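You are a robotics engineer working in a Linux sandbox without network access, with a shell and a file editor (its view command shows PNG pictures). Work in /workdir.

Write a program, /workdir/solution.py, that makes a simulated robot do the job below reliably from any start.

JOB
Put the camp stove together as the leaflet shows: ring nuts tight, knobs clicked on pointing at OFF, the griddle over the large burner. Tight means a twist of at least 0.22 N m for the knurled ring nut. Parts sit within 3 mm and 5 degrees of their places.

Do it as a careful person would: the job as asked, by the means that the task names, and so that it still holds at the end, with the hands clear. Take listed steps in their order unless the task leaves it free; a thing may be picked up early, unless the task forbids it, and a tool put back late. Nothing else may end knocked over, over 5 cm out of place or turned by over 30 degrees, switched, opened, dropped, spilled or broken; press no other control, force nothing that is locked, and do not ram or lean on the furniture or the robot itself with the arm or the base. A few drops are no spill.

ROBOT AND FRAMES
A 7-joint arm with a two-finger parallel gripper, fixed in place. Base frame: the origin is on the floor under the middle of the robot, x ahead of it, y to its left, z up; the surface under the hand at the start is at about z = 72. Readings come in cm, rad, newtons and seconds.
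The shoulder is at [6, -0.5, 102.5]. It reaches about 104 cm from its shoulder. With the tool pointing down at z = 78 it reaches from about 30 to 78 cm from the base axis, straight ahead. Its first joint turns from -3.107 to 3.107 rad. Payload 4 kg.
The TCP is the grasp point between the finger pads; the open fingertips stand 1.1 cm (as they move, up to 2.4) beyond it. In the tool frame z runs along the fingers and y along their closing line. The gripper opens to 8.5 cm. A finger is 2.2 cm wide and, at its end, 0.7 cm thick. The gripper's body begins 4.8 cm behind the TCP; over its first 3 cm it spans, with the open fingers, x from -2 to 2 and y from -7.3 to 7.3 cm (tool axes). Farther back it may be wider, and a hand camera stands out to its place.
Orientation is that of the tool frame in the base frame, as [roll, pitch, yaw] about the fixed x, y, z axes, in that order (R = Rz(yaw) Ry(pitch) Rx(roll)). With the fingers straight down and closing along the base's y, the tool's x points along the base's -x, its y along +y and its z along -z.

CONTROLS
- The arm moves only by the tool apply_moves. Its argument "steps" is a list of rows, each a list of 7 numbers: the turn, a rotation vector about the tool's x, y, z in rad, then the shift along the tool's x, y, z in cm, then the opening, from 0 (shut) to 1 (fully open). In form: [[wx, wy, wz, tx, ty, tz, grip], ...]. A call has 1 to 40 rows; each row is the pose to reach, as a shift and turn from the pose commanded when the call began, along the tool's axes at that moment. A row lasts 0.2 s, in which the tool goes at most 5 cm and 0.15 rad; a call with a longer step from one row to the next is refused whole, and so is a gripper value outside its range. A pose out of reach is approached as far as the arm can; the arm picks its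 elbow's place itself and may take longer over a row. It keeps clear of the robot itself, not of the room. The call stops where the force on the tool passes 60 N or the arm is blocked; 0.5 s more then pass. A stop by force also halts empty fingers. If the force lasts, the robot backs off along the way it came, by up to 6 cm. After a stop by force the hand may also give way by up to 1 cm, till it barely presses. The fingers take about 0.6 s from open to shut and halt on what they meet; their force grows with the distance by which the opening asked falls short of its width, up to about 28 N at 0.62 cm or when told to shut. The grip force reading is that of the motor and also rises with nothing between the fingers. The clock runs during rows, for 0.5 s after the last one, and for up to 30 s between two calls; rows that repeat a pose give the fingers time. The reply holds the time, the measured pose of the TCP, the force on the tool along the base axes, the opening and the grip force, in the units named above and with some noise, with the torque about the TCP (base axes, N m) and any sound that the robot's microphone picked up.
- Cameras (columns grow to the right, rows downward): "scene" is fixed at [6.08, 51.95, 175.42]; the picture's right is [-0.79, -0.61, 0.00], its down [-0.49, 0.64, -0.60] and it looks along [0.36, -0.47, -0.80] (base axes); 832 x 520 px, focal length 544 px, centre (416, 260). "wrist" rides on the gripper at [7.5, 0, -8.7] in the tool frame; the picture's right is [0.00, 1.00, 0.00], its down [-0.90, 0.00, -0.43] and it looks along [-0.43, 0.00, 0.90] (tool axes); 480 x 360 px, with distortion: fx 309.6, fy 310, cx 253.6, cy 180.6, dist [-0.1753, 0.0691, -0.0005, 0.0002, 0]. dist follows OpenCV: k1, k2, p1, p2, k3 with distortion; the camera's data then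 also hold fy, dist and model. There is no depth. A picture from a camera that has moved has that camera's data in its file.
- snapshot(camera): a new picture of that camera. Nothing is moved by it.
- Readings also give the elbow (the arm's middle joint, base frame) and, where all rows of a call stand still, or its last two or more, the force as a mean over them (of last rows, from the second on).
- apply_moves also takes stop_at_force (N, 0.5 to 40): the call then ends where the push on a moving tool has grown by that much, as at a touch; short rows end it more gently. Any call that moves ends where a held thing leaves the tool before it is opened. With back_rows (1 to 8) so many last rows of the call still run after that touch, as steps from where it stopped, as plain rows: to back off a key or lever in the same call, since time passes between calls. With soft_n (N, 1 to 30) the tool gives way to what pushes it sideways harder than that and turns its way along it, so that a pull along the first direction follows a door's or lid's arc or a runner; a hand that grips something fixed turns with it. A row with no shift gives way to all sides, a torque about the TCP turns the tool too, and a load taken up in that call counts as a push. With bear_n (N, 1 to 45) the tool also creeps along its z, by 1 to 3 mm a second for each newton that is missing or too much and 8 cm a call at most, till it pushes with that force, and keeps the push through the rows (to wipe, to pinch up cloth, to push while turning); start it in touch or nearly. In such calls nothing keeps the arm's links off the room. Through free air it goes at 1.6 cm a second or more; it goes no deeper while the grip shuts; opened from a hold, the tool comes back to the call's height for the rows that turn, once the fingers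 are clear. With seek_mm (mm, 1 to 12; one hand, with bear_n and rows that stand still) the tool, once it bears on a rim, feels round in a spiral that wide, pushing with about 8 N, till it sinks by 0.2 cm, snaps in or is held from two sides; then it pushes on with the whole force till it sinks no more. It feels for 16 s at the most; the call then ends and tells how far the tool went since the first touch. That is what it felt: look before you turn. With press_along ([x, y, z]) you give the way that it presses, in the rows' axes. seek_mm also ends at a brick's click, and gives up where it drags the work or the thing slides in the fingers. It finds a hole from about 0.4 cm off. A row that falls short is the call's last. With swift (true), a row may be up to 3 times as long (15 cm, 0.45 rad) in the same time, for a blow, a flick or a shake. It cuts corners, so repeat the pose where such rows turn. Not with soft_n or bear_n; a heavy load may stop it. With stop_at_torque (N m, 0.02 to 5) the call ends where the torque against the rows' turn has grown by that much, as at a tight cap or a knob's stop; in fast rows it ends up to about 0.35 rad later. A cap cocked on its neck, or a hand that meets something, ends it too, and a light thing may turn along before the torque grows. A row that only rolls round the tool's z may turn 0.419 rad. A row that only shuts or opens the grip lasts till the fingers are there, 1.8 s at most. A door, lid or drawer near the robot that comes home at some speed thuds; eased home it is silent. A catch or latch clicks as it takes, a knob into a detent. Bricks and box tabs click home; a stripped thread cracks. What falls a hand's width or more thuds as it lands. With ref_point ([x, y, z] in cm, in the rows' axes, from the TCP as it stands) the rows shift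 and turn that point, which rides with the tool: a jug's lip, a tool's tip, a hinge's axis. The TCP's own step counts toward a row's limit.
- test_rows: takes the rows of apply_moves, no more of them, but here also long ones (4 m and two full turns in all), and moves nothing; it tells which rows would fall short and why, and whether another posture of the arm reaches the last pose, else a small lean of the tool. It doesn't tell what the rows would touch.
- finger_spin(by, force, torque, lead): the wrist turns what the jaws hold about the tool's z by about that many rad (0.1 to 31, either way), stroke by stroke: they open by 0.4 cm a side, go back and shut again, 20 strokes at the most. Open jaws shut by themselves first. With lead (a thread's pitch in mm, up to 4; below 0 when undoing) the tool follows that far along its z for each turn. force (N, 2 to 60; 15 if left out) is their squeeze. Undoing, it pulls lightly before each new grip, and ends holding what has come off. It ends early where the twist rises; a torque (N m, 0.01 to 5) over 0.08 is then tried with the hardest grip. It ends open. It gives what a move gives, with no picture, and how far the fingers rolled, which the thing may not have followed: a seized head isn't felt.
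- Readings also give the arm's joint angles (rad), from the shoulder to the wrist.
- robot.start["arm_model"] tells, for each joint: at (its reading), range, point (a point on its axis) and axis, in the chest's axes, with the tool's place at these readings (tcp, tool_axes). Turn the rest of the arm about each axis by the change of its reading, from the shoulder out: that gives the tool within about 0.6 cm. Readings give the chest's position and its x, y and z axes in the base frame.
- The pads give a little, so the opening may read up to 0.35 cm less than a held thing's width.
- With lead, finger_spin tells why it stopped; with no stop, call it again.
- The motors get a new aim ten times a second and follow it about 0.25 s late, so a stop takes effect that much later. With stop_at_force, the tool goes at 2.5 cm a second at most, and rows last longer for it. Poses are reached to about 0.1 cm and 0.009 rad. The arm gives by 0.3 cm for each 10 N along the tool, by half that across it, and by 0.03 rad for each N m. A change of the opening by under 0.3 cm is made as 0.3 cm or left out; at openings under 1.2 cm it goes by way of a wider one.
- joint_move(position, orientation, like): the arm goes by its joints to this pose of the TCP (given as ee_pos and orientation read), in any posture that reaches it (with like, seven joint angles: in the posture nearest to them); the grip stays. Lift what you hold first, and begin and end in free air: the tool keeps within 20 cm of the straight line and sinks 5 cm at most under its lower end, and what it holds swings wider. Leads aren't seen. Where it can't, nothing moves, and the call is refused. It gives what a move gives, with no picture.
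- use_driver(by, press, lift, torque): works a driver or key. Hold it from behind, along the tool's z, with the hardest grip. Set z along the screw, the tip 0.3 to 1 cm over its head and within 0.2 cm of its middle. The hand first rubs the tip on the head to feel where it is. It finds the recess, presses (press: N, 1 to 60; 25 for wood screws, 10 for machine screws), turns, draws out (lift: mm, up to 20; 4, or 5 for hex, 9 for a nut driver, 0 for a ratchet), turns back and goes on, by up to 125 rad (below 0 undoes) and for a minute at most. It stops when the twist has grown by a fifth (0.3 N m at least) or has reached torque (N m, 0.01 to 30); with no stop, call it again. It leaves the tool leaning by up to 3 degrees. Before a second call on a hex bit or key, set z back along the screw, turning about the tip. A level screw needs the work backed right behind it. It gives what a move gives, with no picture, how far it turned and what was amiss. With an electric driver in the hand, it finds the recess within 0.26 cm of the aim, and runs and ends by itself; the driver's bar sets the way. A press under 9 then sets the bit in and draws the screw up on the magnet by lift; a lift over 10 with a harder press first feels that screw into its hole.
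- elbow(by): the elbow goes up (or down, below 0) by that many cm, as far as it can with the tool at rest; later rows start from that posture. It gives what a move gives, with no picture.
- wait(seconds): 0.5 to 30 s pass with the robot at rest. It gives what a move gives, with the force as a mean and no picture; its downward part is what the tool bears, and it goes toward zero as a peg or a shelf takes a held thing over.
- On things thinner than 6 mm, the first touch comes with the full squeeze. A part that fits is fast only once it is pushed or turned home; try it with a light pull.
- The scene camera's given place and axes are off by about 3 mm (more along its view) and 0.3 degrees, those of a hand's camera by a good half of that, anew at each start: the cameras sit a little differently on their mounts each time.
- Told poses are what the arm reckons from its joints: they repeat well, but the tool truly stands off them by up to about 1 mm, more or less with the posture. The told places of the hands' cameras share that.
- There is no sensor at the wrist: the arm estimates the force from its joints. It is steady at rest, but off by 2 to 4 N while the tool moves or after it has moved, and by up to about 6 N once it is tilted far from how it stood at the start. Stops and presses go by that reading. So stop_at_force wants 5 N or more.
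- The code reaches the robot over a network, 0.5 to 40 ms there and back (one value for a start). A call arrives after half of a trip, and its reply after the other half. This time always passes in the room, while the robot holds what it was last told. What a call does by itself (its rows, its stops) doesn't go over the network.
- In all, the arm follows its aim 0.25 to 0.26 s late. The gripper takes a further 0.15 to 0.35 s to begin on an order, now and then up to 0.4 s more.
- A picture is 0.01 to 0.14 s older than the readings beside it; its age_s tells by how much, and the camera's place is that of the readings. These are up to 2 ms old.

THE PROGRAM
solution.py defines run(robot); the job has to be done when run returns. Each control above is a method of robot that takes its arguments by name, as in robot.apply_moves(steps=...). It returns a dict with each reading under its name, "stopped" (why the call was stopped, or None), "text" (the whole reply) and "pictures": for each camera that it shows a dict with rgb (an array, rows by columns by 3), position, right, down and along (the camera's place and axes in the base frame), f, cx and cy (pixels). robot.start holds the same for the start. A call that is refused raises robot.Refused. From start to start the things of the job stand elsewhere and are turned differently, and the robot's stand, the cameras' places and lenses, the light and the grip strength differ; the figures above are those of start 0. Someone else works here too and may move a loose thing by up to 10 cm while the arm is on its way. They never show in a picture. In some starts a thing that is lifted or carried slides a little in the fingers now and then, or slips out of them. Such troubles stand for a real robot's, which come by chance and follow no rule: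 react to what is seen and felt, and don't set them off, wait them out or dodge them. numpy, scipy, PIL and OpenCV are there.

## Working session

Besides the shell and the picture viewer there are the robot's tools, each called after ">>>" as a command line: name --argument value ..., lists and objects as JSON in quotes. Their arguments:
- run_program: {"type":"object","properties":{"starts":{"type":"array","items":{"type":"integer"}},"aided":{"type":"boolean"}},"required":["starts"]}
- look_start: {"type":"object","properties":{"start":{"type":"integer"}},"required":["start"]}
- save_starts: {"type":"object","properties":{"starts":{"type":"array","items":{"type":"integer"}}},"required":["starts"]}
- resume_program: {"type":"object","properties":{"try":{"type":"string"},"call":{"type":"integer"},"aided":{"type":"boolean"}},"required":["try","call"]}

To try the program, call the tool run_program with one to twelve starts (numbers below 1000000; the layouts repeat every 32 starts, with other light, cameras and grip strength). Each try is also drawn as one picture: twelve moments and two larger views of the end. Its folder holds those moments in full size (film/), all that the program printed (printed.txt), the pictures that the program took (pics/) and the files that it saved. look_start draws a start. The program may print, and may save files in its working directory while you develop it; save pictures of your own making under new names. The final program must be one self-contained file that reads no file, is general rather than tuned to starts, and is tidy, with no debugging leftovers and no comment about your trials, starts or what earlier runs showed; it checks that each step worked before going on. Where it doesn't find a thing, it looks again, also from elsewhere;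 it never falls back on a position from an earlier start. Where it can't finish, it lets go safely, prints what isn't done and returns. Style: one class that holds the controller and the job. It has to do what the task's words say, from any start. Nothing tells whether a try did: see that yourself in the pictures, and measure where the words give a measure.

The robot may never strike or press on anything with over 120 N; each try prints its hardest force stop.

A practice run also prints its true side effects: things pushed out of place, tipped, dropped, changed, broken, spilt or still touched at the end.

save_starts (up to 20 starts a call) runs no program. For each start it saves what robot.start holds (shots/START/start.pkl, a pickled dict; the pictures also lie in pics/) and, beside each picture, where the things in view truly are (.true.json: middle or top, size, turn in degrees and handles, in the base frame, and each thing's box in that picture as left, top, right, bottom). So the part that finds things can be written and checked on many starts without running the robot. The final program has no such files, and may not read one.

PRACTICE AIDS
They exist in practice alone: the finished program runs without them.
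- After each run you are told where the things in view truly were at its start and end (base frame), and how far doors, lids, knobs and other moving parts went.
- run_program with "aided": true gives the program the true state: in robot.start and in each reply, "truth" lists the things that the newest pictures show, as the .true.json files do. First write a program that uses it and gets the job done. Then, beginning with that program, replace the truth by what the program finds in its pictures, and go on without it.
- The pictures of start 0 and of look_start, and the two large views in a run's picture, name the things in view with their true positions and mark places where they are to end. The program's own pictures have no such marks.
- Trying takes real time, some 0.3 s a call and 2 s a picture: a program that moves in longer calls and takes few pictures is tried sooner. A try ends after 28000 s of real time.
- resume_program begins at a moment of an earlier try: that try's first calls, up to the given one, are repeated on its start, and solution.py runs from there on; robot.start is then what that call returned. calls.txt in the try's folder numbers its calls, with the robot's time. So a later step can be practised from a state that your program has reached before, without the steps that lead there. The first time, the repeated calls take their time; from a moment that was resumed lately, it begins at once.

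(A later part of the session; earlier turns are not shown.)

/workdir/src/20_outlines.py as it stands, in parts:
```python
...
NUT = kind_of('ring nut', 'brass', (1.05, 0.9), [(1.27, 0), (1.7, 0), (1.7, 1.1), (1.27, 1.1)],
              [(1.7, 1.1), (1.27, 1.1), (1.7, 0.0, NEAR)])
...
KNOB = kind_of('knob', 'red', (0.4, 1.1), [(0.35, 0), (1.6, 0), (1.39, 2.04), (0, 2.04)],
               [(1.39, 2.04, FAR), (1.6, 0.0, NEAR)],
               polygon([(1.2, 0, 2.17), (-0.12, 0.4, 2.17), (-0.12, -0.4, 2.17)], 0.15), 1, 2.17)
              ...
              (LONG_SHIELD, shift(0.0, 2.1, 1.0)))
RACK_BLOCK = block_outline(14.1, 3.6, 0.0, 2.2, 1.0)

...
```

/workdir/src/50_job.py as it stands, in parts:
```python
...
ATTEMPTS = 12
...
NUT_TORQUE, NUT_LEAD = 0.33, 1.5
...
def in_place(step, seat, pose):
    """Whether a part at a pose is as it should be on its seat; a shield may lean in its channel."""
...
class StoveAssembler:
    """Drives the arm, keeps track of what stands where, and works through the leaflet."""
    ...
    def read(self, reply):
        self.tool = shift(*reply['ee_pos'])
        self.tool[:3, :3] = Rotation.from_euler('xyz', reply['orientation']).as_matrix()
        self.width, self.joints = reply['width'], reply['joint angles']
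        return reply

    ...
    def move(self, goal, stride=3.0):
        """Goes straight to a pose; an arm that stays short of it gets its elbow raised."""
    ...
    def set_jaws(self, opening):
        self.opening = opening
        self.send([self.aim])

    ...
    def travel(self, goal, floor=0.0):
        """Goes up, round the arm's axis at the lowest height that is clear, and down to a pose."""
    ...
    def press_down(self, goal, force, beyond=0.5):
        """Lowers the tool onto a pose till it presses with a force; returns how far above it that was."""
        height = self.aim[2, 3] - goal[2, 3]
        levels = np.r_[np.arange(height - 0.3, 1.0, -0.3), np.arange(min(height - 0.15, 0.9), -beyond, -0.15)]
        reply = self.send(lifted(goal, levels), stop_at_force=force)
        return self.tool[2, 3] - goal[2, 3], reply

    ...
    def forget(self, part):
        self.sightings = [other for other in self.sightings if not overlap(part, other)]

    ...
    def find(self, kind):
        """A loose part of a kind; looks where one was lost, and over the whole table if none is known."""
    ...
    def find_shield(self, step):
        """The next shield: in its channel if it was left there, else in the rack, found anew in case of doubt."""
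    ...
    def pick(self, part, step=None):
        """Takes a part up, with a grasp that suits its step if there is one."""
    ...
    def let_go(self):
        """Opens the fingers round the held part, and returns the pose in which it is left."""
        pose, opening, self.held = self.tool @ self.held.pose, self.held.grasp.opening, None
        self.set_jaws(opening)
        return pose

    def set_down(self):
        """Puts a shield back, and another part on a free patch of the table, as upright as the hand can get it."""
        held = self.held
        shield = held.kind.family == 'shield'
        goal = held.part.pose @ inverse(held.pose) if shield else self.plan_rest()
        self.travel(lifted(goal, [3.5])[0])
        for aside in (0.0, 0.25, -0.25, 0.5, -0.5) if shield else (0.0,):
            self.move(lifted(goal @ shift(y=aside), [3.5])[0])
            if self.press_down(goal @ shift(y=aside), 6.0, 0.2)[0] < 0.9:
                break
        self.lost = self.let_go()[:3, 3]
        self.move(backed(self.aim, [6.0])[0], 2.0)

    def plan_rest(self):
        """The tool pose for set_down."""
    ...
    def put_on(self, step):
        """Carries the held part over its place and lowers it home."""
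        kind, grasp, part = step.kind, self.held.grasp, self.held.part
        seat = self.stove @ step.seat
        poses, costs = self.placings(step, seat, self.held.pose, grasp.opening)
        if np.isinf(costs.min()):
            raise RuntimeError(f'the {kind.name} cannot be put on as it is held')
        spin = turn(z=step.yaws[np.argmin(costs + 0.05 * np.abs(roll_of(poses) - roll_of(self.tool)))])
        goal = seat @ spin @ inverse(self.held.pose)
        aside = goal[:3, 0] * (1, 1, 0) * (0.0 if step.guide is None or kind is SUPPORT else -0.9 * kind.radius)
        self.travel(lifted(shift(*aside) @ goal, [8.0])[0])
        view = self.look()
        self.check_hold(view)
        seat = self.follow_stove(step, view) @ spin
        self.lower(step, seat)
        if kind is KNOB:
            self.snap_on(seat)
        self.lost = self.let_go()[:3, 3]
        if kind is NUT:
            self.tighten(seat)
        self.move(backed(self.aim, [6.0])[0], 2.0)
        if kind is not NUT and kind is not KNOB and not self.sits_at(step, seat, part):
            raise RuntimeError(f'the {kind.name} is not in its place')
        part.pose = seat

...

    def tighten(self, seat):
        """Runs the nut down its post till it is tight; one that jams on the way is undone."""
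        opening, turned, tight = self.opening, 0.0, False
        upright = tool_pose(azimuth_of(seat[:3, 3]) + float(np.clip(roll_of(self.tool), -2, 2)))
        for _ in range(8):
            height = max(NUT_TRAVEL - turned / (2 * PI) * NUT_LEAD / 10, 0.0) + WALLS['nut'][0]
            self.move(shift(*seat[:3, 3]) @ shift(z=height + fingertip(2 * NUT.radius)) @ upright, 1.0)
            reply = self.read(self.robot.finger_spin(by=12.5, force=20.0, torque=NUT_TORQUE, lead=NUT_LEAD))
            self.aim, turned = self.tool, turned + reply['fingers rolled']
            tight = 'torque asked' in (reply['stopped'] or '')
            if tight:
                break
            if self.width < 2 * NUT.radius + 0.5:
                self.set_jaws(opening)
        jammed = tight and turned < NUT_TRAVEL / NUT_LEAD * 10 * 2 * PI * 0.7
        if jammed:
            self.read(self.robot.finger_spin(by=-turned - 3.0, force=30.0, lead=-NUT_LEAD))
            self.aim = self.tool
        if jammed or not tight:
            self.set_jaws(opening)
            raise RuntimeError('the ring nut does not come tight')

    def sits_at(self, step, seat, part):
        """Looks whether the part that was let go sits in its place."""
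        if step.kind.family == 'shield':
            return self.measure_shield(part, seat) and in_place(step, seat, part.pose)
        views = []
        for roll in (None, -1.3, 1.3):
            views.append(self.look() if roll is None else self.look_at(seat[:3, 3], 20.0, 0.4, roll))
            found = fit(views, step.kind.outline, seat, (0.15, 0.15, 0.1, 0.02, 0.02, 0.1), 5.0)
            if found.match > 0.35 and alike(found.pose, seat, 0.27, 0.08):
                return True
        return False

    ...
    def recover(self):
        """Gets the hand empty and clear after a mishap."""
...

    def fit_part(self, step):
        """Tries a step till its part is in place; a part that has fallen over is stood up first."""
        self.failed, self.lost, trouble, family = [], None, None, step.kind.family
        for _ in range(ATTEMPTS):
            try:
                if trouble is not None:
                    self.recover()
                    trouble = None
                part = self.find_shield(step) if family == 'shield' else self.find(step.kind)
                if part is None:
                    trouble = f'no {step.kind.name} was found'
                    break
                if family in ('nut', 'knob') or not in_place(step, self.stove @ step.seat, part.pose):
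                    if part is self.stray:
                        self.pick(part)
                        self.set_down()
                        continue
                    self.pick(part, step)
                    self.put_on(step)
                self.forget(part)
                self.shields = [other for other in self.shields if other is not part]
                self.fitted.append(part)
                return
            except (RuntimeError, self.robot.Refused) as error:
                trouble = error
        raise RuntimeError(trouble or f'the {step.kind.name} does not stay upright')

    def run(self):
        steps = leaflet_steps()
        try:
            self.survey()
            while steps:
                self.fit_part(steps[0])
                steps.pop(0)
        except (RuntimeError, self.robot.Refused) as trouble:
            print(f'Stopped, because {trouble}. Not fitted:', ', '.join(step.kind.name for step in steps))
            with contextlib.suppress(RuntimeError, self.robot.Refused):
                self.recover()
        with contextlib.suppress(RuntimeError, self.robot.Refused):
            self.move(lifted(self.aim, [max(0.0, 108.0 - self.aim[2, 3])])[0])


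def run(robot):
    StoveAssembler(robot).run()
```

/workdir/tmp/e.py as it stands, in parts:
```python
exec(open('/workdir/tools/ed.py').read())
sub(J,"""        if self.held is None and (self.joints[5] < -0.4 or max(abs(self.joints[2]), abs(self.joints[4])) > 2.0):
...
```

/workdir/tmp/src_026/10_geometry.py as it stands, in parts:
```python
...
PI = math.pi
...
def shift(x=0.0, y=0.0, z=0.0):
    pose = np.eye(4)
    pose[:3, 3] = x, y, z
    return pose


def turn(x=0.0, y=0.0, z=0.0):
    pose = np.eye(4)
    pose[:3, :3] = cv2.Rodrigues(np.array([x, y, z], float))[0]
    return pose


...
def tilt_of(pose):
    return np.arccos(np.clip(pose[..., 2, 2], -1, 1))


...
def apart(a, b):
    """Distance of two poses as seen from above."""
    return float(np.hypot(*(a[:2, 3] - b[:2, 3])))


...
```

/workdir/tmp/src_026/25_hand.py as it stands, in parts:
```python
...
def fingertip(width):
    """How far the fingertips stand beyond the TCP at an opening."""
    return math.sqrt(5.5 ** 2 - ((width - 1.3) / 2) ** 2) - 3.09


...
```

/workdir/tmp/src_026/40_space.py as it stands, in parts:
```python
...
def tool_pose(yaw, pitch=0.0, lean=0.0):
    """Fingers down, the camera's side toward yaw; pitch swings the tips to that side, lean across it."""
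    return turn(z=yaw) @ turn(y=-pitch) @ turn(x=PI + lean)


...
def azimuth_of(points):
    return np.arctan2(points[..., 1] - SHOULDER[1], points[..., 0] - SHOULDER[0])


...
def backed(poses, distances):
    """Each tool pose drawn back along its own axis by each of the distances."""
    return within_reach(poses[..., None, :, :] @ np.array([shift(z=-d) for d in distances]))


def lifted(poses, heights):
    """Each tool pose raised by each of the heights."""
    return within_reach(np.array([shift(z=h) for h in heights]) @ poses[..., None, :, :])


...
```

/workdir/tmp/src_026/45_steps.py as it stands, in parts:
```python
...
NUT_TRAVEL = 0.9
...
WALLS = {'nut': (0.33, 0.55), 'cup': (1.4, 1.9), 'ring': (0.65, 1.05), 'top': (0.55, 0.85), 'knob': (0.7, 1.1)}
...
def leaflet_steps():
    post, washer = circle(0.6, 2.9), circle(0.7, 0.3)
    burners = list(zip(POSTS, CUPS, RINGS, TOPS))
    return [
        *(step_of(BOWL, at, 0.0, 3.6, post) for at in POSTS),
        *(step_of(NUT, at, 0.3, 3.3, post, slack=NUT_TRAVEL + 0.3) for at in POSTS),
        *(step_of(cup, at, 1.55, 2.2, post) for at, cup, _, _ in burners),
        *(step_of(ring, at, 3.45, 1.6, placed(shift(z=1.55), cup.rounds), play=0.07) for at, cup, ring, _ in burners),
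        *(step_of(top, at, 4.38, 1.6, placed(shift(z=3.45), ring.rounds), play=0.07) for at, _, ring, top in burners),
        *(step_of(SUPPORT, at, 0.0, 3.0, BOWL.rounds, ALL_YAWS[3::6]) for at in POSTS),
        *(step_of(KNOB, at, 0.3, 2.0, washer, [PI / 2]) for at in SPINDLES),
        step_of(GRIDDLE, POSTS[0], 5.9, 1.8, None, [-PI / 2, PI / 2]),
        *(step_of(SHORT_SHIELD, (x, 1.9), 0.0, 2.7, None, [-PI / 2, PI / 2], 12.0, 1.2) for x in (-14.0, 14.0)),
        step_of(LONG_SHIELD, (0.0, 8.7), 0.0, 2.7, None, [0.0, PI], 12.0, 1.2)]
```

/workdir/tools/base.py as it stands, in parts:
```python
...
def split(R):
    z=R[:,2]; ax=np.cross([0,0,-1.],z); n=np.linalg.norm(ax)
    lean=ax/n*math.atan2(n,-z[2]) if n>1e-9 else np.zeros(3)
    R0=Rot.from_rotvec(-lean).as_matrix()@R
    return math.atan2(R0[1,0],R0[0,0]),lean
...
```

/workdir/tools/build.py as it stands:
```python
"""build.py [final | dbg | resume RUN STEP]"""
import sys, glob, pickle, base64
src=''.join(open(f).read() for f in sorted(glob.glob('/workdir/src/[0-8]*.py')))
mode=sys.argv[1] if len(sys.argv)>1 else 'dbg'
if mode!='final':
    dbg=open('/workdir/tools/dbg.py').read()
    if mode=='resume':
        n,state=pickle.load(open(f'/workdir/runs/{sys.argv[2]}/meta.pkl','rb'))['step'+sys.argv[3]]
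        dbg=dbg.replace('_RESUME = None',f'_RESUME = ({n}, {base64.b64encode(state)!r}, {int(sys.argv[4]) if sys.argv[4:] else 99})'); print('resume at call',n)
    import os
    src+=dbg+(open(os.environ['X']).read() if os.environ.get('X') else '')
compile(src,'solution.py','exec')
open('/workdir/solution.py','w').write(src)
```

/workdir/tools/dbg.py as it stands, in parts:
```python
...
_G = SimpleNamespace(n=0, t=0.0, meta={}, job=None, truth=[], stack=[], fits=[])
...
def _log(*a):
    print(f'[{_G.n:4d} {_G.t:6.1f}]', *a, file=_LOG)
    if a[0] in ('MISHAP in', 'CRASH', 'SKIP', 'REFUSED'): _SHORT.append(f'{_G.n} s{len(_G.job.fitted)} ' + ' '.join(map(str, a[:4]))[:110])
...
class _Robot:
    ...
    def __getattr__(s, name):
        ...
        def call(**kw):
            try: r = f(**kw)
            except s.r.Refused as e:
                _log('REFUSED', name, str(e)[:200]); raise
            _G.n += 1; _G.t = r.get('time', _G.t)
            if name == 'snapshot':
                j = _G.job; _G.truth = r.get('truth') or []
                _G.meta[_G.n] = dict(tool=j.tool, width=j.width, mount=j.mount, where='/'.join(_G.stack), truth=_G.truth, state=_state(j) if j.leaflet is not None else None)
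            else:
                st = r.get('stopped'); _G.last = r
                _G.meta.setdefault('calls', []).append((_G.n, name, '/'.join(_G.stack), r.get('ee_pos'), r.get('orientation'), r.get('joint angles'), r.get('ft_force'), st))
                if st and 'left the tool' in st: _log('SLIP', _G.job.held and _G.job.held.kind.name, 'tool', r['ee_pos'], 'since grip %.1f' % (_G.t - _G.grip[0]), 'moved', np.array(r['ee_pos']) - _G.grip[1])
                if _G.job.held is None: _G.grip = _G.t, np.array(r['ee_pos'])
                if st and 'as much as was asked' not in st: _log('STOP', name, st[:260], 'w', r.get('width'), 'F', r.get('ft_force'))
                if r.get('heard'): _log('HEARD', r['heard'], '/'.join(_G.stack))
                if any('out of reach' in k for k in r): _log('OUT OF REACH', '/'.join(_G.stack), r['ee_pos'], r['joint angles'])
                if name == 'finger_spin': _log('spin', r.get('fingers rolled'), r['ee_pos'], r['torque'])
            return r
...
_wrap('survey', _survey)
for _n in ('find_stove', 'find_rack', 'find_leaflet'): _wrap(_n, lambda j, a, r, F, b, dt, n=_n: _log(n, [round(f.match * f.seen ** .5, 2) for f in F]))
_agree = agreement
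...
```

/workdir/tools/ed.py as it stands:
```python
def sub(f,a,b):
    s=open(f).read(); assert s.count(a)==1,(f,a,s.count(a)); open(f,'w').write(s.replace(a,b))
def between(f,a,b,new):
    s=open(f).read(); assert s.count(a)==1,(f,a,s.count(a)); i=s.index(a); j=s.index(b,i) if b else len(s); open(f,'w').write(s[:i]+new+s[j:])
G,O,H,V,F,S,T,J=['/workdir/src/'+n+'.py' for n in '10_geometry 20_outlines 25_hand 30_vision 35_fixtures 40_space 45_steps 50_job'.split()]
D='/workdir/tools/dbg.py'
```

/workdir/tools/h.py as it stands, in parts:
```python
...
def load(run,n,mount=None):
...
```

```bash
cd /workdir; awk '/STEP 2 /{f=1} f' runs/027_start17/log.txt | cut -c1-270 | head -64
```

```text
[  79  154.4] STEP 2 ring nut
[  79  154.4]   plan r50 az33 roll-1.10 lean[-0.  0.] room 1.82 cpu 0.3
[  81  158.7]   confirm m0.74 s1.00 [0.01 0.07 0.  ] [0. 0. 0.] TRUE d[-0.07 -0.16 -0.05] tilt 0 yaw 53.0/0
[  81  158.7]   plan r50 az33 roll-1.10 lean[-0. -0.] room 1.78 cpu 0.3
[  83  161.6]   confirm m0.73 s1.00 [-0.02 -0.07  0.  ] [0. 0. 0.] TRUE d[-0.05 -0.09 -0.05] tilt 0 yaw 53.0/0
[  88  167.1]   picked w 3.34 [0.69, 0.71] vs plan [ 0.07  0.01 -0.  ] [-0.  -0.1 -1.1] free [ 0.03 -0.01  0.03] [-0.2 -0.7  0. ]
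[  90  172.6]   hold  m0.83 | m0.82  w 3.31 TRUE d[-0.08 -0.11 -0.03] tilt 0 yaw 110.0/60
[  90  172.6]   follow r48 az65 roll-0.60 lean[-0.  0.] m0.73 s0.46 [ 0.04 -0.    0.  ] [ 0.   0.  -0.2] | m0.64 s1.00 [ 0.02 -0.04  0.  ] [0. 0. 0.]
[  92  174.1]   hold  m0.78 | m0.77  w 3.31 TRUE d[-0.07 -0.1   0.03] tilt 0 yaw 110.0/60
[  94  177.5]   press 6.0 gap 0.93 xy [-0.08  0.05] stopped [-0.6, 4.2, -1.0]
[  97  240.6] spin 12.497 [27.11, 44.45, 80.57] [0.17, -0.21, -0.01]
[  99  302.1] spin 12.497 [27.15, 44.47, 80.35] [0.05, -0.02, -0.11]
[ 101  364.0] spin 12.497 [27.12, 44.41, 79.99] [0.14, -0.04, -0.09]
[ 103  377.6] STOP finger_spin the twist at the wrist rose to the torque asked for w 5.05 F [0.6, -0.4, -0.5]
[ 103  377.6] spin 0.192 [27.14, 44.49, 79.99] [-0.01, -0.04, 0.01]
[ 104  379.3] STEP 3 ring nut
[ 104  379.3]   plan r32 az40 roll0.09 lean[-0.  0.] room 1.70 cpu 0.2
[ 106  381.7]   confirm m0.88 s1.00 [-0.03 -0.01  0.  ] [0. 0. 0.] TRUE d[-0.08 -0.03 -0.05] tilt 0 yaw -34.0/0
[ 106  381.7]   plan r32 az40 roll0.09 lean[-0.  0.] room 1.73 cpu 0.2
[ 108  384.1]   confirm m0.61 s1.00 [0.08 0.   0.  ] [0. 0. 0.] TRUE d[-0.16 -0.04 -0.05] tilt 0 yaw -34.0/0
[ 113  389.7]   picked w 3.31 [0.45, 0.47] vs plan [ 0.03 -0.05  0.  ] [-0.   0.   1.1] free [0.04 0.04 0.06] [-0.4  0.5  0. ]
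[ 115  393.5]   hold  m0.79 | m0.79  w 3.31 TRUE d[-0.06 -0.08  0.03] tilt 0 yaw -19.0/15
[ 115  393.5]   follow r45 az47 roll0.20 lean[-0.  0.] m0.60 s0.44 [-0.03 -0.01 -0.01] [ 0.   0.  -0.3] | m0.71 s1.00 [-0.02 -0.    0.  ] [0. 0. 0.]
[ 117  395.0]   hold  m0.75 | m0.75  w 3.31 TRUE d[-0.1  -0.06  0.04] tilt 1 yaw -19.0/15
[ 119  398.8]   press 6.0 gap 0.87 xy [-0.01  0.03] stopped [-0.4, -1.4, -0.9]
[ 122  451.2] spin 12.497 [37.35, 34.31, 80.59] [0.25, -0.11, -0.07]
[ 124  506.6] spin 12.497 [37.33, 34.29, 80.36] [-0.08, -0.06, 0.0]
[ 126  563.0] spin 12.497 [37.35, 34.32, 80.1] [0.33, -0.16, -0.01]
[ 128  629.9] spin 8.029 [37.5, 34.29, 80.11] [0.22, 0.17, -0.02]
[ 129  630.8] OUT OF REACH put_on/tighten [37.5, 34.29, 80.11] [1.539, 1.578, 1.904, 1.796, -1.504, 1.902, -3.061]
[ 130  631.7] OUT OF REACH put_on/tighten [37.35, 34.24, 79.99] [1.543, 1.58, 1.902, 1.803, -1.504, 1.901, -3.06]
[ 131  632.5] OUT OF REACH put_on/tighten [37.36, 34.24, 80.0] [1.548, 1.566, 1.885, 1.803, -1.492, 1.88, -3.06]
[ 132  633.4] OUT OF REACH put_on/tighten [37.2, 34.28, 79.91] [1.548, 1.58, 1.899, 1.805, -1.503, 1.897, -3.06]
[ 133  634.3] OUT OF REACH put_on/tighten [37.07, 34.31, 79.88] [1.552, 1.58, 1.899, 1.808, -1.503, 1.897, -3.061]
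[ 133  634.3] MISHAP in put_on/tighten : the arm fell short of a pose | []
[ 133  634.3]    last None F [0.5, -1.0, -0.9] T [0.3, 0.03, 0.02] w 4.75 miss [-0.15 -0.28  0.06] [   0.1    0.4 -110.6] q [1.552, 1.58, 1.899, 1.808, -1.503, 1.897, -3.061]
[ 142  656.8]   stray hunt ring nut m0.78 t1 [37.41 34.28 77.84] TRUE d[-0.11 -0.08 -0.04] tilt 0 yaw -31.0/1
[ 150  681.1]   stray hunt ring nut m0.85 t0 [37.43 34.29 77.84] TRUE d[-0.13 -0.09 -0.04] tilt 0 yaw -31.0/6
[ 150  681.1]   plan r47 az47 roll1.00 lean[-0.  0.] room 0.20 cpu 0.2
[ 152  689.7]   plan r47 az47 roll1.00 lean[-0.  0.] room 0.20 cpu 0.2
[ 158  697.5] SLIP ring nut tool [37.51, 34.35, 82.45] since grip 1.4 moved [0.16 0.08 2.7 ]
[ 158  697.5] STOP apply_moves stopped in row 5: the held thing left the tool; the commanded pose is now the measured one w 2.43 F [1.3, 0.7, 0.4]
[ 158  697.5] MISHAP in pick : a move was stopped: stopped in row 5: the held thing left the tool; the commanded pose is now the measured one | []
[ 158  697.5]    last stopped in row 5: the held thing left the tool; the commanded pose is now the measured one F [1.3, 0.7, 0.4] T [-0.04, 0.17, -0.12] w 2.43 miss [0.04 0.11 0.21] [-0.2 -0.   0. ] q [1.251, 0.709, 0.661, 1.768, -0.557, 0.857, 1.501]
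[ 167  716.9]   stray hunt ring nut m0.84 t0 [37.44 34.24 77.86] TRUE d[-0.04 -0.04 -0.06] tilt 0 yaw -31.0/-126
[ 175  740.5]   stray hunt ring nut m0.80 t1 [37.43 34.23 77.83] TRUE d[-0.03 -0.03 -0.03] tilt 0 yaw -31.0/2
[ 175  740.5]   plan r46 az47 roll1.00 lean[-0.  0.] room 0.20 cpu 0.2
[ 177  749.2]   plan r46 az47 roll1.00 lean[-0.  0.] room 0.20 cpu 0.2
[ 183  756.6] SLIP ring nut tool [37.55, 34.3, 82.42] since grip 1.3 moved [0.19 0.04 2.77]
[ 183  756.6] STOP apply_moves stopped in row 6: the held thing left the tool; the commanded pose is now the measured one w 2.43 F [1.5, 1.1, -0.9]
[ 183  756.6] MISHAP in pick : a move was stopped: stopped in row 6: the held thing left the tool; the commanded pose is now the measured one | []
[ 183  756.6]    last stopped in row 6: the held thing left the tool; the commanded pose is now the measured one F [1.5, 1.1, -0.9] T [-0.16, 0.03, -0.06] w 2.43 miss [0.02 0.15 0.22] [-0.3  0.1 -0.1] q [1.147, 0.668, 0.49, 1.77, -0.417, 0.801, 1.382]
[ 192  774.3]   stray hunt ring nut m0.86 t179 [37.51 34.06 77.86] TRUE d[-0.11 -0.06 -0.06] tilt 0 yaw -31.0/173
[ 200  798.5]   stray hunt ring nut m0.82 t1 [37.52 34.05 77.84] TRUE d[-0.12 -0.05 -0.04] tilt 0 yaw -31.0/-8
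[ 200  798.5]   plan r46 az47 roll1.01 lean[-0.  0.] room 0.20 cpu 0.2
[ 202  806.8]   plan r46 az47 roll1.01 lean[-0.  0.] room 0.20 cpu 0.2
[ 208  814.1] SLIP ring nut tool [37.62, 34.01, 82.57] since grip 1.4 moved [ 0.2  -0.04  2.92]
[ 208  814.1] STOP apply_moves stopped in row 6: the held thing left the tool; the commanded pose is now the measured one w 2.43 F [0.5, -0.5, -0.1]
[ 208  814.1] MISHAP in pick : a move was stopped: stopped in row 6: the held thing left the tool; the commanded pose is now the measured one | []
[ 208  814.1]    last stopped in row 6: the held thing left the tool; the commanded pose is now the measured one F [0.5, -0.5, -0.1] T [0.19, 0.11, -0.08] w 2.43 miss [-0.07  0.1   0.07] [0.  0.1 0.2] q [1.201, 0.686, 0.586, 1.77, -0.494, 0.834, 1.45]
[ 217  831.6]   stray hunt ring nut m0.86 t180 [37.53 33.89 77.87] TRUE d[-0.13 -0.09 -0.07] tilt 0 yaw -31.0/119
[ 225  855.5]   stray hunt ring nut m0.87 t179 [37.54 33.89 77.82] TRUE d[-0.14 -0.09 -0.02] tilt 0 yaw -31.0/-117
[ 225  855.5]   plan r46 az47 roll1.01 lean[-0. -0.] room 0.19 cpu 0.2
[ 227  863.7]   plan r46 az47 roll1.01 lean[-0. -0.] room 0.19 cpu 0.2
```

```bash
cd /workdir; for s in 1 20; do awk '/STEP 15/{f=1} f' runs/027_start$s/log.txt | grep -v "plan r\|confirm" | cut -c1-210 | head -22; echo; done; grep -h "gap 0\.[0-9]*$\|gap -0\.[0-9]*$" runs/027*/log.txt | awk '{printf "%s ", $NF}'
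```

```text
[ 349  918.1] STEP 15 short wind shield
[ 355  933.5]   gap 0.77
[ 355  933.5]   gap 0.29
[ 355  933.5] find_rack [np.float64(0.51), np.float64(0.55), np.float64(0.5), np.float64(0.26)]
[ 359  944.2]   shield r55 az49 roll-2.27 lean[13. -3.] m0.65 s1.00 [-0.01  0.1  -0.03] [-0.3  0.   0.1] [-0.31  0.02 -0.03] [0.  0.  0.1] TRUE d[-0.15 -0.05  0.03] tilt 2 yaw -46.0/-46
[ 369  955.5] LET GO short wind shield 1 [44.31 44.95 84.74]
[ 369  955.5] MISHAP in pick : a move was stopped: test slip | ['m0.68 s1.00 [-0.   -0.04  0.01] [-0.3 -0.  -0.3]', 'm0.68 s1.00 [ 0.   -0.05  0.01] [-0.4 -0.   0. ]']
[ 369  955.5]    last None F [0.9, -0.6, -1.3] T [0.12, 0.11, 0.19] w 0.24 miss [0.03 0.04 0.01] [-0.1 -0.1  0.3] q [0.97, 0.845, 0.216, 1.223, -0.183, 1.096, -1.559]
[ 373  961.5]   press 6.0 gap 1.18 xy [0.05 0.01] stopped [0.3, 0.4, 0.1]
[ 375  965.2]   press 6.0 gap 1.17 xy [-0.03  0.08] stopped [1.4, 0.1, 0.6]
[ 377  967.7]   press 6.0 gap 2.98 xy [ 0.03 -0.02] stopped [1.3, -0.1, -2.1]
[ 379  969.9]   press 6.0 gap 2.98 xy [-0.06  0.03] stopped [1.0, -1.1, -0.8]
[ 381  972.6]   press 6.0 gap 2.97 xy [ 0.09 -0.03] stopped [0.7, 0.0, -0.9]
[ 389  986.4] find_rack [np.float64(0.37), np.float64(0.33), np.float64(0.38), np.float64(0.25)]
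[ 393  996.8]   shield r55 az50 roll-2.28 lean[12. -3.] m0.26 s1.00 [-0.06 -0.05  0.  ] [-0.  0. -0.] [-0. -0.  0.] [0. 0. 0.] TRUE d[1.5  0.77 0.6 ] tilt 28 yaw -47.0/-47
[ 396 1000.7] END fitted 15 cpu 89

[ 336  896.8] STEP 15 short wind shield
[ 342  907.9]   gap 0.78
[ 342  907.9]   gap 0.43
[ 342  907.9] find_rack [np.float64(0.44), np.float64(0.47), np.float64(0.45), np.float64(0.29)]
[ 346  918.6]   shield r52 az1 roll-2.23 lean[ 0. -0.] m0.54 s1.00 [ 0.01  0.03 -0.01] [-0.  0. -0.] [ 0.71  0.04 -0.01] [ 0.  0. -0.] TRUE d[-0.26 -0.03  0.01] tilt 2 yaw -65.0/-65
[ 356  931.2] LET GO short wind shield 1 [60.25  3.51 84.78]
[ 356  931.2] MISHAP in pick : a move was stopped: test slip | ['m0.51 s1.00 [0.01 0.14 0.01] [0.9 0.  0.7]', 'm0.46 s1.00 [-0.18  0.05  0.  ] [0.6 0.  0.4]']
[ 356  931.2]    last None F [1.2, 1.0, -1.5] T [-0.12, 0.23, 0.04] w 0.23 miss [ 0.   -0.02 -0.  ] [-0. -0.  0.] q [0.276, 0.757, 0.375, 1.442, -0.304, 0.998, -0.951]
[ 360  937.4]   press 6.0 gap 1.20 xy [0.11 0.02] stopped [2.2, 0.9, -0.3]
[ 362  940.9]   press 6.0 gap 1.18 xy [-0.08 -0.01] stopped [2.9, 1.1, 1.1]
[ 364  943.5]   press 6.0 gap 2.98 xy [0.01 0.02] stopped [2.0, 0.5, -1.5]
[ 366  945.6]   press 6.0 gap 3.02 xy [ 0.02 -0.03] stopped [1.8, 1.4, -0.4]
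[ 368  947.9]   press 6.0 gap 2.99 xy [-0.02  0.01] stopped [1.4, 1.2, -0.2]
[ 376  962.3] find_rack [np.float64(0.32), np.float64(0.34), np.float64(0.35), np.float64(0.27)]
[ 380  972.9]   shield r53 az1 roll-2.23 lean[-0. -0.] m0.37 s1.00 [ 0.04 -0.08 -0.  ] [-0.   0.   0.2] [-0.76 -0.38 -0.  ] [0.  0.  0.2] TRUE d[-4.08 -2.89 -4.3 ] tilt 108 yaw -65.0/-66
[ 387  981.5] MISHAP in pick : the fingers did not close on the short wind shield | ['m0.35 s1.00 [-0.01 -0.01  0.  ] [1.2 0.  0.1]', 'm0.35 s1.00 [ 0.02 -0.25 -0.01] [-0.9 -0.  -0. ]']
[ 387  981.5]    last None F [3.4, -0.9, 0.7] T [0.1, 0.45, 0.31] w 0.0 miss [ 0.01 -0.01 -0.02] [ 0.2 -0.2 -0.1] q [0.351, 0.789, 0.504, 1.468, -0.428, 0.993, -0.88]
[ 394  995.7] find_rack [np.float64(0.32), np.float64(0.33), np.float64(0.32), np.float64(0.29)]
[ 398 1006.1]   shield r53 az0 roll-2.24 lean[-0.  0.] m0.37 s1.00 [ 0.04 -0.07 -0.  ] [ 0.  -0.   0.2] [-0.96 -0.37 -0.  ] [0.  0.  0.2] TRUE d[-4.16 -2.95 -4.3 ] tilt 108 yaw -65.0/-66
[ 405 1019.5] MISHAP in pick : the fingers did not close on the short wind shield | ['m0.38 s1.00 [ 0.   -0.02  0.  ] [ 0.4 -0.   0.5]', 'm0.38 s1.00 [-0.    0.03  0.  ] [ 0.2  0.  -0.2]']
[ 405 1019.5]    last None F [2.1, -0.2, -0.9] T [0.08, 0.44, 0.23] w 0.0 miss [ 0.04 -0.02 -0.01] [-0.3  0.1 -0.2] q [0.023, 0.759, -0.079, 1.442, 0.063, 0.935, 1.88]
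[ 412 1037.8] find_rack [np.float64(0.32), np.float64(0.34), np.float64(0.32), np.float64(0.28)]

0.65 0.18 0.77 0.29 0.47 0.49 0.32 0.74 0.48 0.42 0.46 0.43 0.71 0.42 0.69 0.28 0.78 0.43 0.55 0.41 0.78 0.33 
```

```bash
cd /workdir; python3 - <<'E'
import pickle,glob,numpy as np
np.set_printoptions(precision=2,suppress=True,linewidth=200)
m=pickle.load(open('runs/027_start17/meta.pkl','rb'))
for c in m['calls']:
    if 92<=c[0]<=130: print(c[0],c[1],c[2],np.array(c[3]),np.array(c[4]),np.array(c[5]))
print()
rows=[]
for f in sorted(glob.glob('runs/02[2-7]*/meta.pkl')):
    C=pickle.load(open(f,'rb')).get('calls',[]); grp=[]
    for i,c in enumerate(C):
        if c[1]=='finger_spin':
            if not grp or c[0]-grp[-1][-1][0]>4: grp.append([C[i-1]])
            grp[-1].append(c)
    for g in grp: rows.append((f.split('/')[1],len(g)-1,np.array(g[0][5]),np.array(g[-1][5])))
rows.sort(key=lambda r:-abs(r[3][2]))
for r in rows[:14]: print(*r)
print(len(rows), np.bincount([r[1] for r in rows]), np.percentile([abs(r[3][2]) for r in rows],[10,25,50,75,90]))
E
```

```text
93 apply_moves put_on/lower [27.13 44.34 83.16] [3.14 0.01 0.55] [ 0.99  0.69 -0.21  1.64  0.17  0.84 -0.72]
94 apply_moves put_on/lower/press_down [27.1  44.42 80.87] [3.14 0.01 0.55] [ 1.    0.72 -0.2   1.66  0.18  0.79 -0.73]
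95 apply_moves put_on [27.17 44.28 80.86] [3.14 0.01 0.55] [ 1.    0.72 -0.2   1.66  0.18  0.78 -0.73]
96 apply_moves put_on/tighten [27.24 44.36 80.9 ] [ 3.14 -0.01  0.55] [ 1.    0.72 -0.19  1.66  0.19  0.77 -0.73]
97 finger_spin put_on/tighten [27.11 44.45 80.57] [ 3.14 -0.01  0.61] [ 1.04  0.72 -0.13  1.67  0.14  0.76 -0.63]
98 apply_moves put_on/tighten [27.18 44.38 80.54] [-3.14 -0.    0.55] [ 1.05  0.72 -0.12  1.67  0.12  0.76 -0.68]
99 finger_spin put_on/tighten [27.15 44.47 80.35] [-3.13  0.01  0.61] [ 1.04  0.73 -0.12  1.66  0.1   0.76 -0.59]
100 apply_moves put_on/tighten [27.19 44.38 80.26] [-3.14 -0.    0.55] [ 1.06  0.72 -0.1   1.67  0.09  0.75 -0.64]
101 finger_spin put_on/tighten [27.12 44.41 79.99] [-3.13  0.01  0.61] [ 1.05  0.73 -0.11  1.67  0.09  0.75 -0.58]
102 apply_moves put_on/tighten [27.17 44.36 79.98] [-3.14  0.    0.55] [ 1.07  0.73 -0.08  1.67  0.08  0.74 -0.64]
103 finger_spin put_on/tighten [27.14 44.49 79.99] [-3.14  0.    0.28] [ 1.11  0.72 -0.01  1.67  0.01  0.75 -0.84]
104 apply_moves put_on [27.11 44.44 86.06] [-3.14  0.    0.28] [ 1.11  0.62 -0.01  1.62  0.01  0.9  -0.84]
105 apply_moves pick [30.25 20.43 83.65] [-3.14  0.    0.79] [ 0.57  0.39 -0.16  2.22  0.12  0.55 -0.03]
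107 apply_moves pick [30.28 20.43 77.  ] [3.14 0.   0.79] [ 0.62  0.57 -0.09  2.27  0.18  0.3  -0.09]
109 apply_moves pick [30.41 20.38 76.78] [3.14 0.   0.79] [ 0.62  0.58 -0.09  2.27  0.18  0.3  -0.08]
110 apply_moves pick [30.4 20.4 74.6] [3.14 0.   0.79] [ 0.64  0.64 -0.07  2.28  0.19  0.22 -0.09]
111 apply_moves pick [30.4 20.4 74.6] [3.14 0.   0.79] [ 0.64  0.64 -0.07  2.28  0.19  0.22 -0.09]
113 apply_moves pick [30.41 20.45 76.63] [3.14 0.   0.79] [ 0.63  0.58 -0.09  2.27  0.18  0.29 -0.09]
114 apply_moves put_on [36.51 33.03 87.96] [3.14 0.   1.03] [ 0.67  0.53 -0.24  1.74  0.16  0.89  0.06]
116 apply_moves put_on/lower [37.35 34.29 83.25] [-3.14 -0.    1.03] [ 0.68  0.64 -0.22  1.74  0.18  0.78  0.04]
118 apply_moves put_on/lower [37.36 34.28 83.29] [ 3.14 -0.01  1.03] [ 0.68  0.63 -0.22  1.75  0.18  0.78  0.04]
119 apply_moves put_on/lower/press_down [37.33 34.37 80.81] [-3.14 -0.01  1.03] [ 0.69  0.68 -0.2   1.76  0.2   0.72  0.03]
120 apply_moves put_on [37.33 34.37 80.81] [-3.14 -0.01  1.03] [ 0.69  0.68 -0.2   1.76  0.2   0.72  0.03]
121 apply_moves put_on/tighten [37.38 34.26 80.81] [3.14 0.01 1.03] [ 0.7   0.68 -0.2   1.76  0.2   0.73  0.03]
122 finger_spin put_on/tighten [37.35 34.31 80.59] [ 3.13 -0.01 -2.05] [ 1.22  0.74  0.61  1.77 -0.56  0.82 -2.38]
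123 apply_moves put_on/tighten [37.41 34.31 80.53] [ 3.14 -0.    1.02] [ 0.68  0.69 -0.22  1.76  0.22  0.71  0.  ]
124 finger_spin put_on/tighten [37.33 34.29 80.36] [-3.14  0.01 -2.05] [ 1.23  0.73  0.61  1.79 -0.57  0.79 -2.37]
125 apply_moves put_on/tighten [37.37 34.24 80.22] [-3.14 -0.    1.03] [ 0.68  0.69 -0.23  1.77  0.22  0.71  0.01]
126 finger_spin put_on/tighten [37.35 34.32 80.1 ] [-3.14  0.01 -2.06] [ 1.22  0.74  0.61  1.8  -0.58  0.78 -2.37]
127 apply_moves put_on/tighten [37.4  34.32 80.  ] [3.14 0.   1.03] [ 0.68  0.7  -0.22  1.76  0.23  0.7   0.  ]
128 finger_spin put_on/tighten [37.5  34.29 80.11] [ 3.14 -0.01  2.96] [ 1.54  1.58  1.9   1.8  -1.5   1.9  -3.06]
129 apply_moves put_on/tighten [37.5  34.29 80.11] [ 3.14 -0.01  2.96] [ 1.54  1.58  1.9   1.8  -1.5   1.9  -3.06]
130 apply_moves put_on/tighten [37.35 34.24 79.99] [ 3.14 -0.01  2.96] [ 1.54  1.58  1.9   1.8  -1.5   1.9  -3.06]

027_start17 4 [ 0.7   0.68 -0.2   1.76  0.2   0.73  0.03] [ 1.54  1.58  1.9   1.8  -1.5   1.9  -3.06]
022_start134 3 [-0.08  0.61  0.07  1.88 -0.07  0.65  0.01] [ 0.32  0.71  0.67  1.9  -0.62  0.76 -1.72]
022_start131 3 [-0.18  0.71 -0.7   1.93  0.68  0.74 -0.51] [ 0.76  0.67  0.65  1.96 -0.59  0.71 -1.93]
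022_start129 3 [ 0.93  0.65 -0.02  1.81  0.02  0.68 -0.43] [ 1.31  0.71  0.55  1.82 -0.51  0.76 -2.18]
027_start20 4 [-0.27  0.46  0.08  2.24 -0.08  0.45  0.07] [ 0.02  0.51  0.47  2.24 -0.48  0.49 -0.78]
023_start143 4 [ 0.15  0.53  0.09  2.08 -0.08  0.54  0.38] [ 0.38  0.57  0.42  2.1  -0.43  0.56 -1.05]
022_start135 3 [ 1.11  0.79 -0.29  1.54  0.28  0.85 -0.13] [ 1.5   0.79  0.35  1.56 -0.3   0.84 -2.02]
023_start142 4 [-0.15  0.85 -1.01  1.93  0.93  0.92 -0.41] [ 0.25  0.63 -0.33  1.96  0.35  0.61  0.54]
022_start130 3 [ 0.74  0.76 -0.5   1.69  0.47  0.81  0.13] [ 1.25  0.72  0.33  1.71 -0.31  0.77 -1.74]
022_start132 3 [ 1.02  0.86  0.07  1.33 -0.06  0.95  0.63] [ 1.15  0.88  0.3   1.34 -0.26  0.96 -1.77]
026_start16 4 [ 0.56  0.57 -0.04  2.    0.04  0.58 -0.12] [ 0.8   0.59  0.3   2.01 -0.32  0.58 -1.18]
022_start131 3 [-0.21  0.58 -0.21  1.99  0.2   0.59 -0.73] [ 0.13  0.58  0.26  2.01 -0.26  0.58 -0.58]
026_start3 4 [ 0.06  0.56  0.16  2.01 -0.15  0.58 -0.3 ] [ 0.12  0.59  0.25  2.01 -0.27  0.57 -0.55]
026_start1 4 [ 0.65  0.7  -0.45  1.79  0.43  0.75  0.02] [ 0.79  0.69 -0.25  1.8   0.26  0.69 -0.04]
76 [ 0  0  0 15 60  1] [0.01 0.04 0.08 0.2  0.33]
```

```bash
cd /workdir; python3 - <<'E'
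import glob,re
out=[]
for f in sorted(glob.glob('runs/02[2-7]*/log.txt')):
    g=[]
    for l in open(f):
        if 'STEP' in l and g: out.append((f.split('/')[1][:3]+'_'+f.split('start')[1].split('/')[0],g)); g=[]
        m=re.search(r'([\d.]+)\] spin ([-\d.]+) \[.*?, ([\d.]+)\]',l)
        if m: g.append((float(m[2]),float(m[3]),float(m[1])))
print(' | '.join(f"{n} {sum(a for a,_,_ in g):.2f} z{g[-1][1]:.2f} t{g[-1][2]-g[-2][2]:.0f}" for n,g in sorted(out,key=lambda o:sum(a for a,_,_ in o[1]))))
E
grep -h "STOP finger" runs/02[2-7]*/log.txt | cut -c15-90 | sed 's/ w [0-9].*//' | sort | uniq -c; sed -n '120,130p' runs/027_start17/calls.txt | cut -c1-300
```

```text
022_129 37.21 z80.12 t54 | 022_135 37.33 z80.21 t54 | 022_134 37.49 z80.14 t54 | 026_1 37.53 z79.93 t18 | 026_10 37.53 z79.92 t18 | 026_6 37.53 z79.97 t17 | 022_133 37.68 z79.96 t54 | 023_137 37.68 z79.89 t14 | 023_138 37.68 z79.97 t18 | 023_138 37.68 z80.03 t18 | 023_139 37.68 z79.96 t18 | 023_141 37.68 z79.92 t18 | 023_142 37.68 z79.98 t18 | 023_144 37.68 z79.89 t18 | 023_145 37.68 z79.95 t18 | 023_146 37.68 z79.97 t14 | 025_12 37.68 z79.93 t18 | 025_15 37.68 z79.98 t18 | 026_10 37.68 z79.97 t18 | 026_11 37.68 z80.00 t18 | 026_3 37.68 z79.88 t18 | 026_9 37.68 z79.97 t14 | 027_10 37.68 z80.03 t18 | 027_10 37.68 z79.96 t18 | 027_17 37.68 z79.99 t14 | 027_18 37.68 z79.90 t14 | 027_8 37.68 z80.03 t18 | 027_8 37.68 z79.93 t13 | 022_129 37.70 z80.16 t65 | 022_136 37.70 z80.17 t64 | 026_5 37.70 z79.90 t14 | 022_130 37.72 z80.25 t64 | 022_136 37.75 z80.22 t63 | 022_131 37.84 z80.22 t54 | 022_132 37.84 z80.22 t55 | 023_137 37.86 z80.03 t14 | 023_139 37.86 z80.00 t18 | 023_140 37.86 z80.00 t18 | 025_12 37.86 z79.93 t18 | 025_13 37.86 z80.01 t18 | 025_2 37.86 z80.00 t18 | 025_2 37.86 z79.98 t18 | 026_1 37.86 z79.95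 t19 | 026_11 37.86 z79.95 t19 | 026_14 37.86 z79.95 t18 | 026_14 37.86 z80.00 t18 | 026_3 37.86 z80.00 t18 | 026_6 37.86 z79.91 t18 | 026_9 37.86 z80.02 t13 | 027_1 37.86 z79.89 t18 | 023_144 37.88 z79.95 t18 | 023_145 37.88 z79.99 t20 | 023_146 37.88 z79.97 t14 | 025_13 37.88 z79.91 t18 | 022_131 37.89 z80.17 t64 | 023_141 37.96 z80.02 t19 | 026_16 37.96 z79.99 t20 | 026_7 37.96 z79.98 t21 | 027_20 37.96 z79.94 t20 | 022_132 38.01 z80.33 t65 | 022_130 38.01 z80.15 t54 | 023_142 38.05 z79.93 t20 | 025_15 38.05 z79.92 t20 | 027_18 38.21 z79.89 t16 | 023_140 38.22 z79.98 t21 | 026_7 38.49 z79.96 t29 | 026_5 38.50 z79.92 t29 | 026_16 38.66 z79.90 t30 | 027_1 38.66 z79.92 t30 | 022_134 38.68 z80.08 t65 | 023_143 40.11 z79.95 t43 | 023_143 40.65 z80.03 t42 | 027_20 41.75 z80.11 t43 | 022_133 44.59 z80.08 t12
      1 STOP finger_spin the grip shut on nothing
     74 STOP finger_spin the twist at the wrist rose to the torque asked for
120 399.9 s apply_moves
121 400.6 s apply_moves
122 451.2 s finger_spin
123 456.7 s apply_moves
124 506.6 s finger_spin
125 512.1 s apply_moves
126 563.0 s finger_spin
127 568.5 s apply_moves
128 629.9 s finger_spin
129 630.8 s apply_moves
130 631.7 s apply_moves
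```

```bash
cd /workdir; python3 - <<'E'
exec(open('tools/ed.py').read())
between(J,'''    def tighten(self, seat):''','''    def sits_at(''','''    def spin(self, **options):
        """Turns the nut with the fingers; returns how far that takes it down, and whether it came tight."""
        reply = self.read(self.robot.finger_spin(lead=math.copysign(NUT_LEAD, options['by']), **options))
        self.aim = self.tool
        if self.width < 2 * NUT.radius + 0.5:
            self.set_jaws(self.opening)
        return abs(reply['fingers rolled']) * NUT_LEAD / (20 * PI), 'torque asked' in (reply['stopped'] or '')

    def tighten(self, seat, height):
        """Runs a nut down its post from a height till it is tight.

        Each turn starts with the wrist at one end of its best half turn. A nut that should be down
        is first eased, since the twist is felt only as it rises; one that jams on the way is undone.
        """
        self.opening, tight = 2 * NUT.radius + 1.4, False
        for _ in range(8):
            upright = tool_pose(azimuth_of(seat[:3, 3]) + math.copysign(PI / 2, self.joints[6]))
            level = max(height, 0.0) + WALLS['nut'][0] + fingertip(2 * NUT.radius)
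            self.travel(shift(*seat[:3, 3]) @ shift(z=level) @ upright)
            if height < 0.05:
                self.spin(by=-1.5, force=40.0)
            way, tight = self.spin(by=11.0, force=20.0, torque=NUT_TORQUE)
            height -= way
            if tight:
                break
        if tight and height > 0.3:
            self.spin(by=-min((NUT_TRAVEL - height) / NUT_LEAD * 20 * PI + 3.0, 31.0), force=30.0)
        if not tight or height > 0.3:
            raise RuntimeError('the ring nut does not come tight')

''')
sub(J,'''            self.tighten(seat)
''','''            self.tighten(seat, NUT_TRAVEL)
''')
between(J,'''    def fit_part(self, step):''','''    def run(self):''','''    def work_on(self, step, part):
        """Does what a part needs next, and tells whether it is fitted then."""
        seat = self.stove @ step.seat
        if step.kind is NUT and apart(part.pose, seat) < 0.5 and tilt_of(part.pose) < 0.2:
            self.lost = seat[:3, 3]
            self.tighten(seat, min(part.pose[2, 3] - seat[2, 3], NUT_TRAVEL))
            self.move(backed(self.aim, [6.0])[0], 2.0)
        elif step.kind is KNOB or not in_place(step, seat, part.pose):
            if part is self.stray:
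                self.pick(part)
                self.set_down()
                return False
            self.pick(part, step)
            self.put_on(step)
        return True

    def fit_part(self, step):
        """Tries a step till its part is in place."""
        self.failed, self.lost, trouble = [], None, None
        for _ in range(ATTEMPTS):
            try:
                if trouble is not None:
                    self.recover()
                    trouble = None
                part = self.find_shield(step) if step.kind.family == 'shield' else self.find(step.kind)
                if part is None:
                    trouble = f'no {step.kind.name} was found'
                    break
                if self.work_on(step, part):
                    self.forget(part)
                    self.shields = [other for other in self.shields if other is not part]
                    self.fitted.append(part)
                    return
            except (RuntimeError, self.robot.Refused) as error:
                trouble = error
        raise RuntimeError(trouble or f'the {step.kind.name} does not stay upright')

''')
sub(J,'''"""Does what a part needs next, and tells whether it is fitted then."""''','''"""Does what a part needs next, and tells whether it is fitted then; a fallen one is first stood up."""''')
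between(J,'''        for aside in (0.0, 0.25, -0.25, 0.5, -0.5) if shield''','''        self.lost = self.let_go()[:3, 3]
        self.move(backed(self.aim, [6.0])[0], 2.0)

    def plan_rest''','''        for aside in (0.0, 0.25, -0.25, 0.5, -0.5, 0.0) if shield else (0.0,):
            self.move(lifted(goal @ shift(y=aside), [3.5])[0])
            if self.press_down(goal @ shift(y=aside), 6.0, 0.2)[0] < SLOT_DEPTH - 0.3:
                break
''')
sub(O,'''RACK_BLOCK =''','''SLOT_DEPTH = 1.8
RACK_BLOCK =''')
sub(T,"12.0, 1.2) for x in","12.0, SLOT_DEPTH - 0.5) for x in")
sub(T,"[0.0, PI], 12.0, 1.2)]","[0.0, PI], 12.0, SLOT_DEPTH - 0.5)]")
sub(D,"_log(n, [round(f.match * f.seen ** .5, 2) for f in F])","_log(n, np.array([f.match * f.seen ** .5 for f in F[:8]]))")
sub(D,"_log('spin', r.get('fingers rolled'), r['ee_pos'], r['torque'])","_log('spin', r.get('fingers rolled'), r['ee_pos'], r['torque'], 'w', r['width'], 'q', r['joint angles'])")
E
grep -h -A12 "STEP 1[23] knob" runs/027_start8/log.txt | grep "press\|HEARD" | cut -c1-150
cat > tools/x_shield2.py <<'E'
_send0 = StoveAssembler.send
def _send1(self, poses, **k):
    held = self.held
    if held is not None and held.kind.family == 'shield' and len(self.fitted) not in _G.done:
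        mode = (len(self.fitted) + int(self.stove[0, 3] * 10)) % 3
        if mode == 0 and 'lower' in _G.stack and 'stop_at_force' in k or mode == 1 and _G.stack[-1] == 'pick':
            _G.done.add(len(self.fitted))
            _send0(self, poses[:6], **k); self.set_jaws(1.3); self.width = 0.0; self.opening = 0.0
            _log('LET GO', held.kind.name, mode, self.tool[:3, 3])
            raise RuntimeError('a move was stopped: test slip')
        if mode == 2 and 'lower' in _G.stack:
            _G.done.add(len(self.fitted)); raise RuntimeError('test: put it back')
    return _send0(self, poses, **k)
_G.done = set()
StoveAssembler.send = _send1
_spin0 = StoveAssembler.spin
def _spin1(self, **k):
    r = _spin0(self, **k); n = len(self.fitted); _G.spins = getattr(_G, 'spins', 0) + 1
    if n not in _G.done and (n == 2 and r[1] or n == 3 and k['by'] > 0 and self.stove[0, 3] > 36):
        _G.done.add(n); raise RuntimeError('test: spin cut off')
    return r
StoveAssembler.spin = _spin1
E
X=tools/x_shield2.py python3 tools/build.py dbg
```

```text
[ 290  823.6]   press 6.0 gap 0.18 xy [-0.   -0.06] stopped [-0.8, 1.2, 0.8]
[ 292  826.5] HEARD snap put_on/snap_on/press_down
[ 292  826.5]   press 28.0 gap 0.03 xy [-0.01  0.01] stopped [-1.2, 2.5, 1.0]
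[ 309  856.3]   press 6.0 gap 0.14 xy [ 0.01 -0.02] stopped [-0.4, -0.1, 1.1]
[ 311  859.2] HEARD snap put_on/snap_on/press_down
[ 311  859.2]   press 28.0 gap 0.01 xy [ 0.03 -0.01] stopped [0.6, 0.4, 0.9]
```

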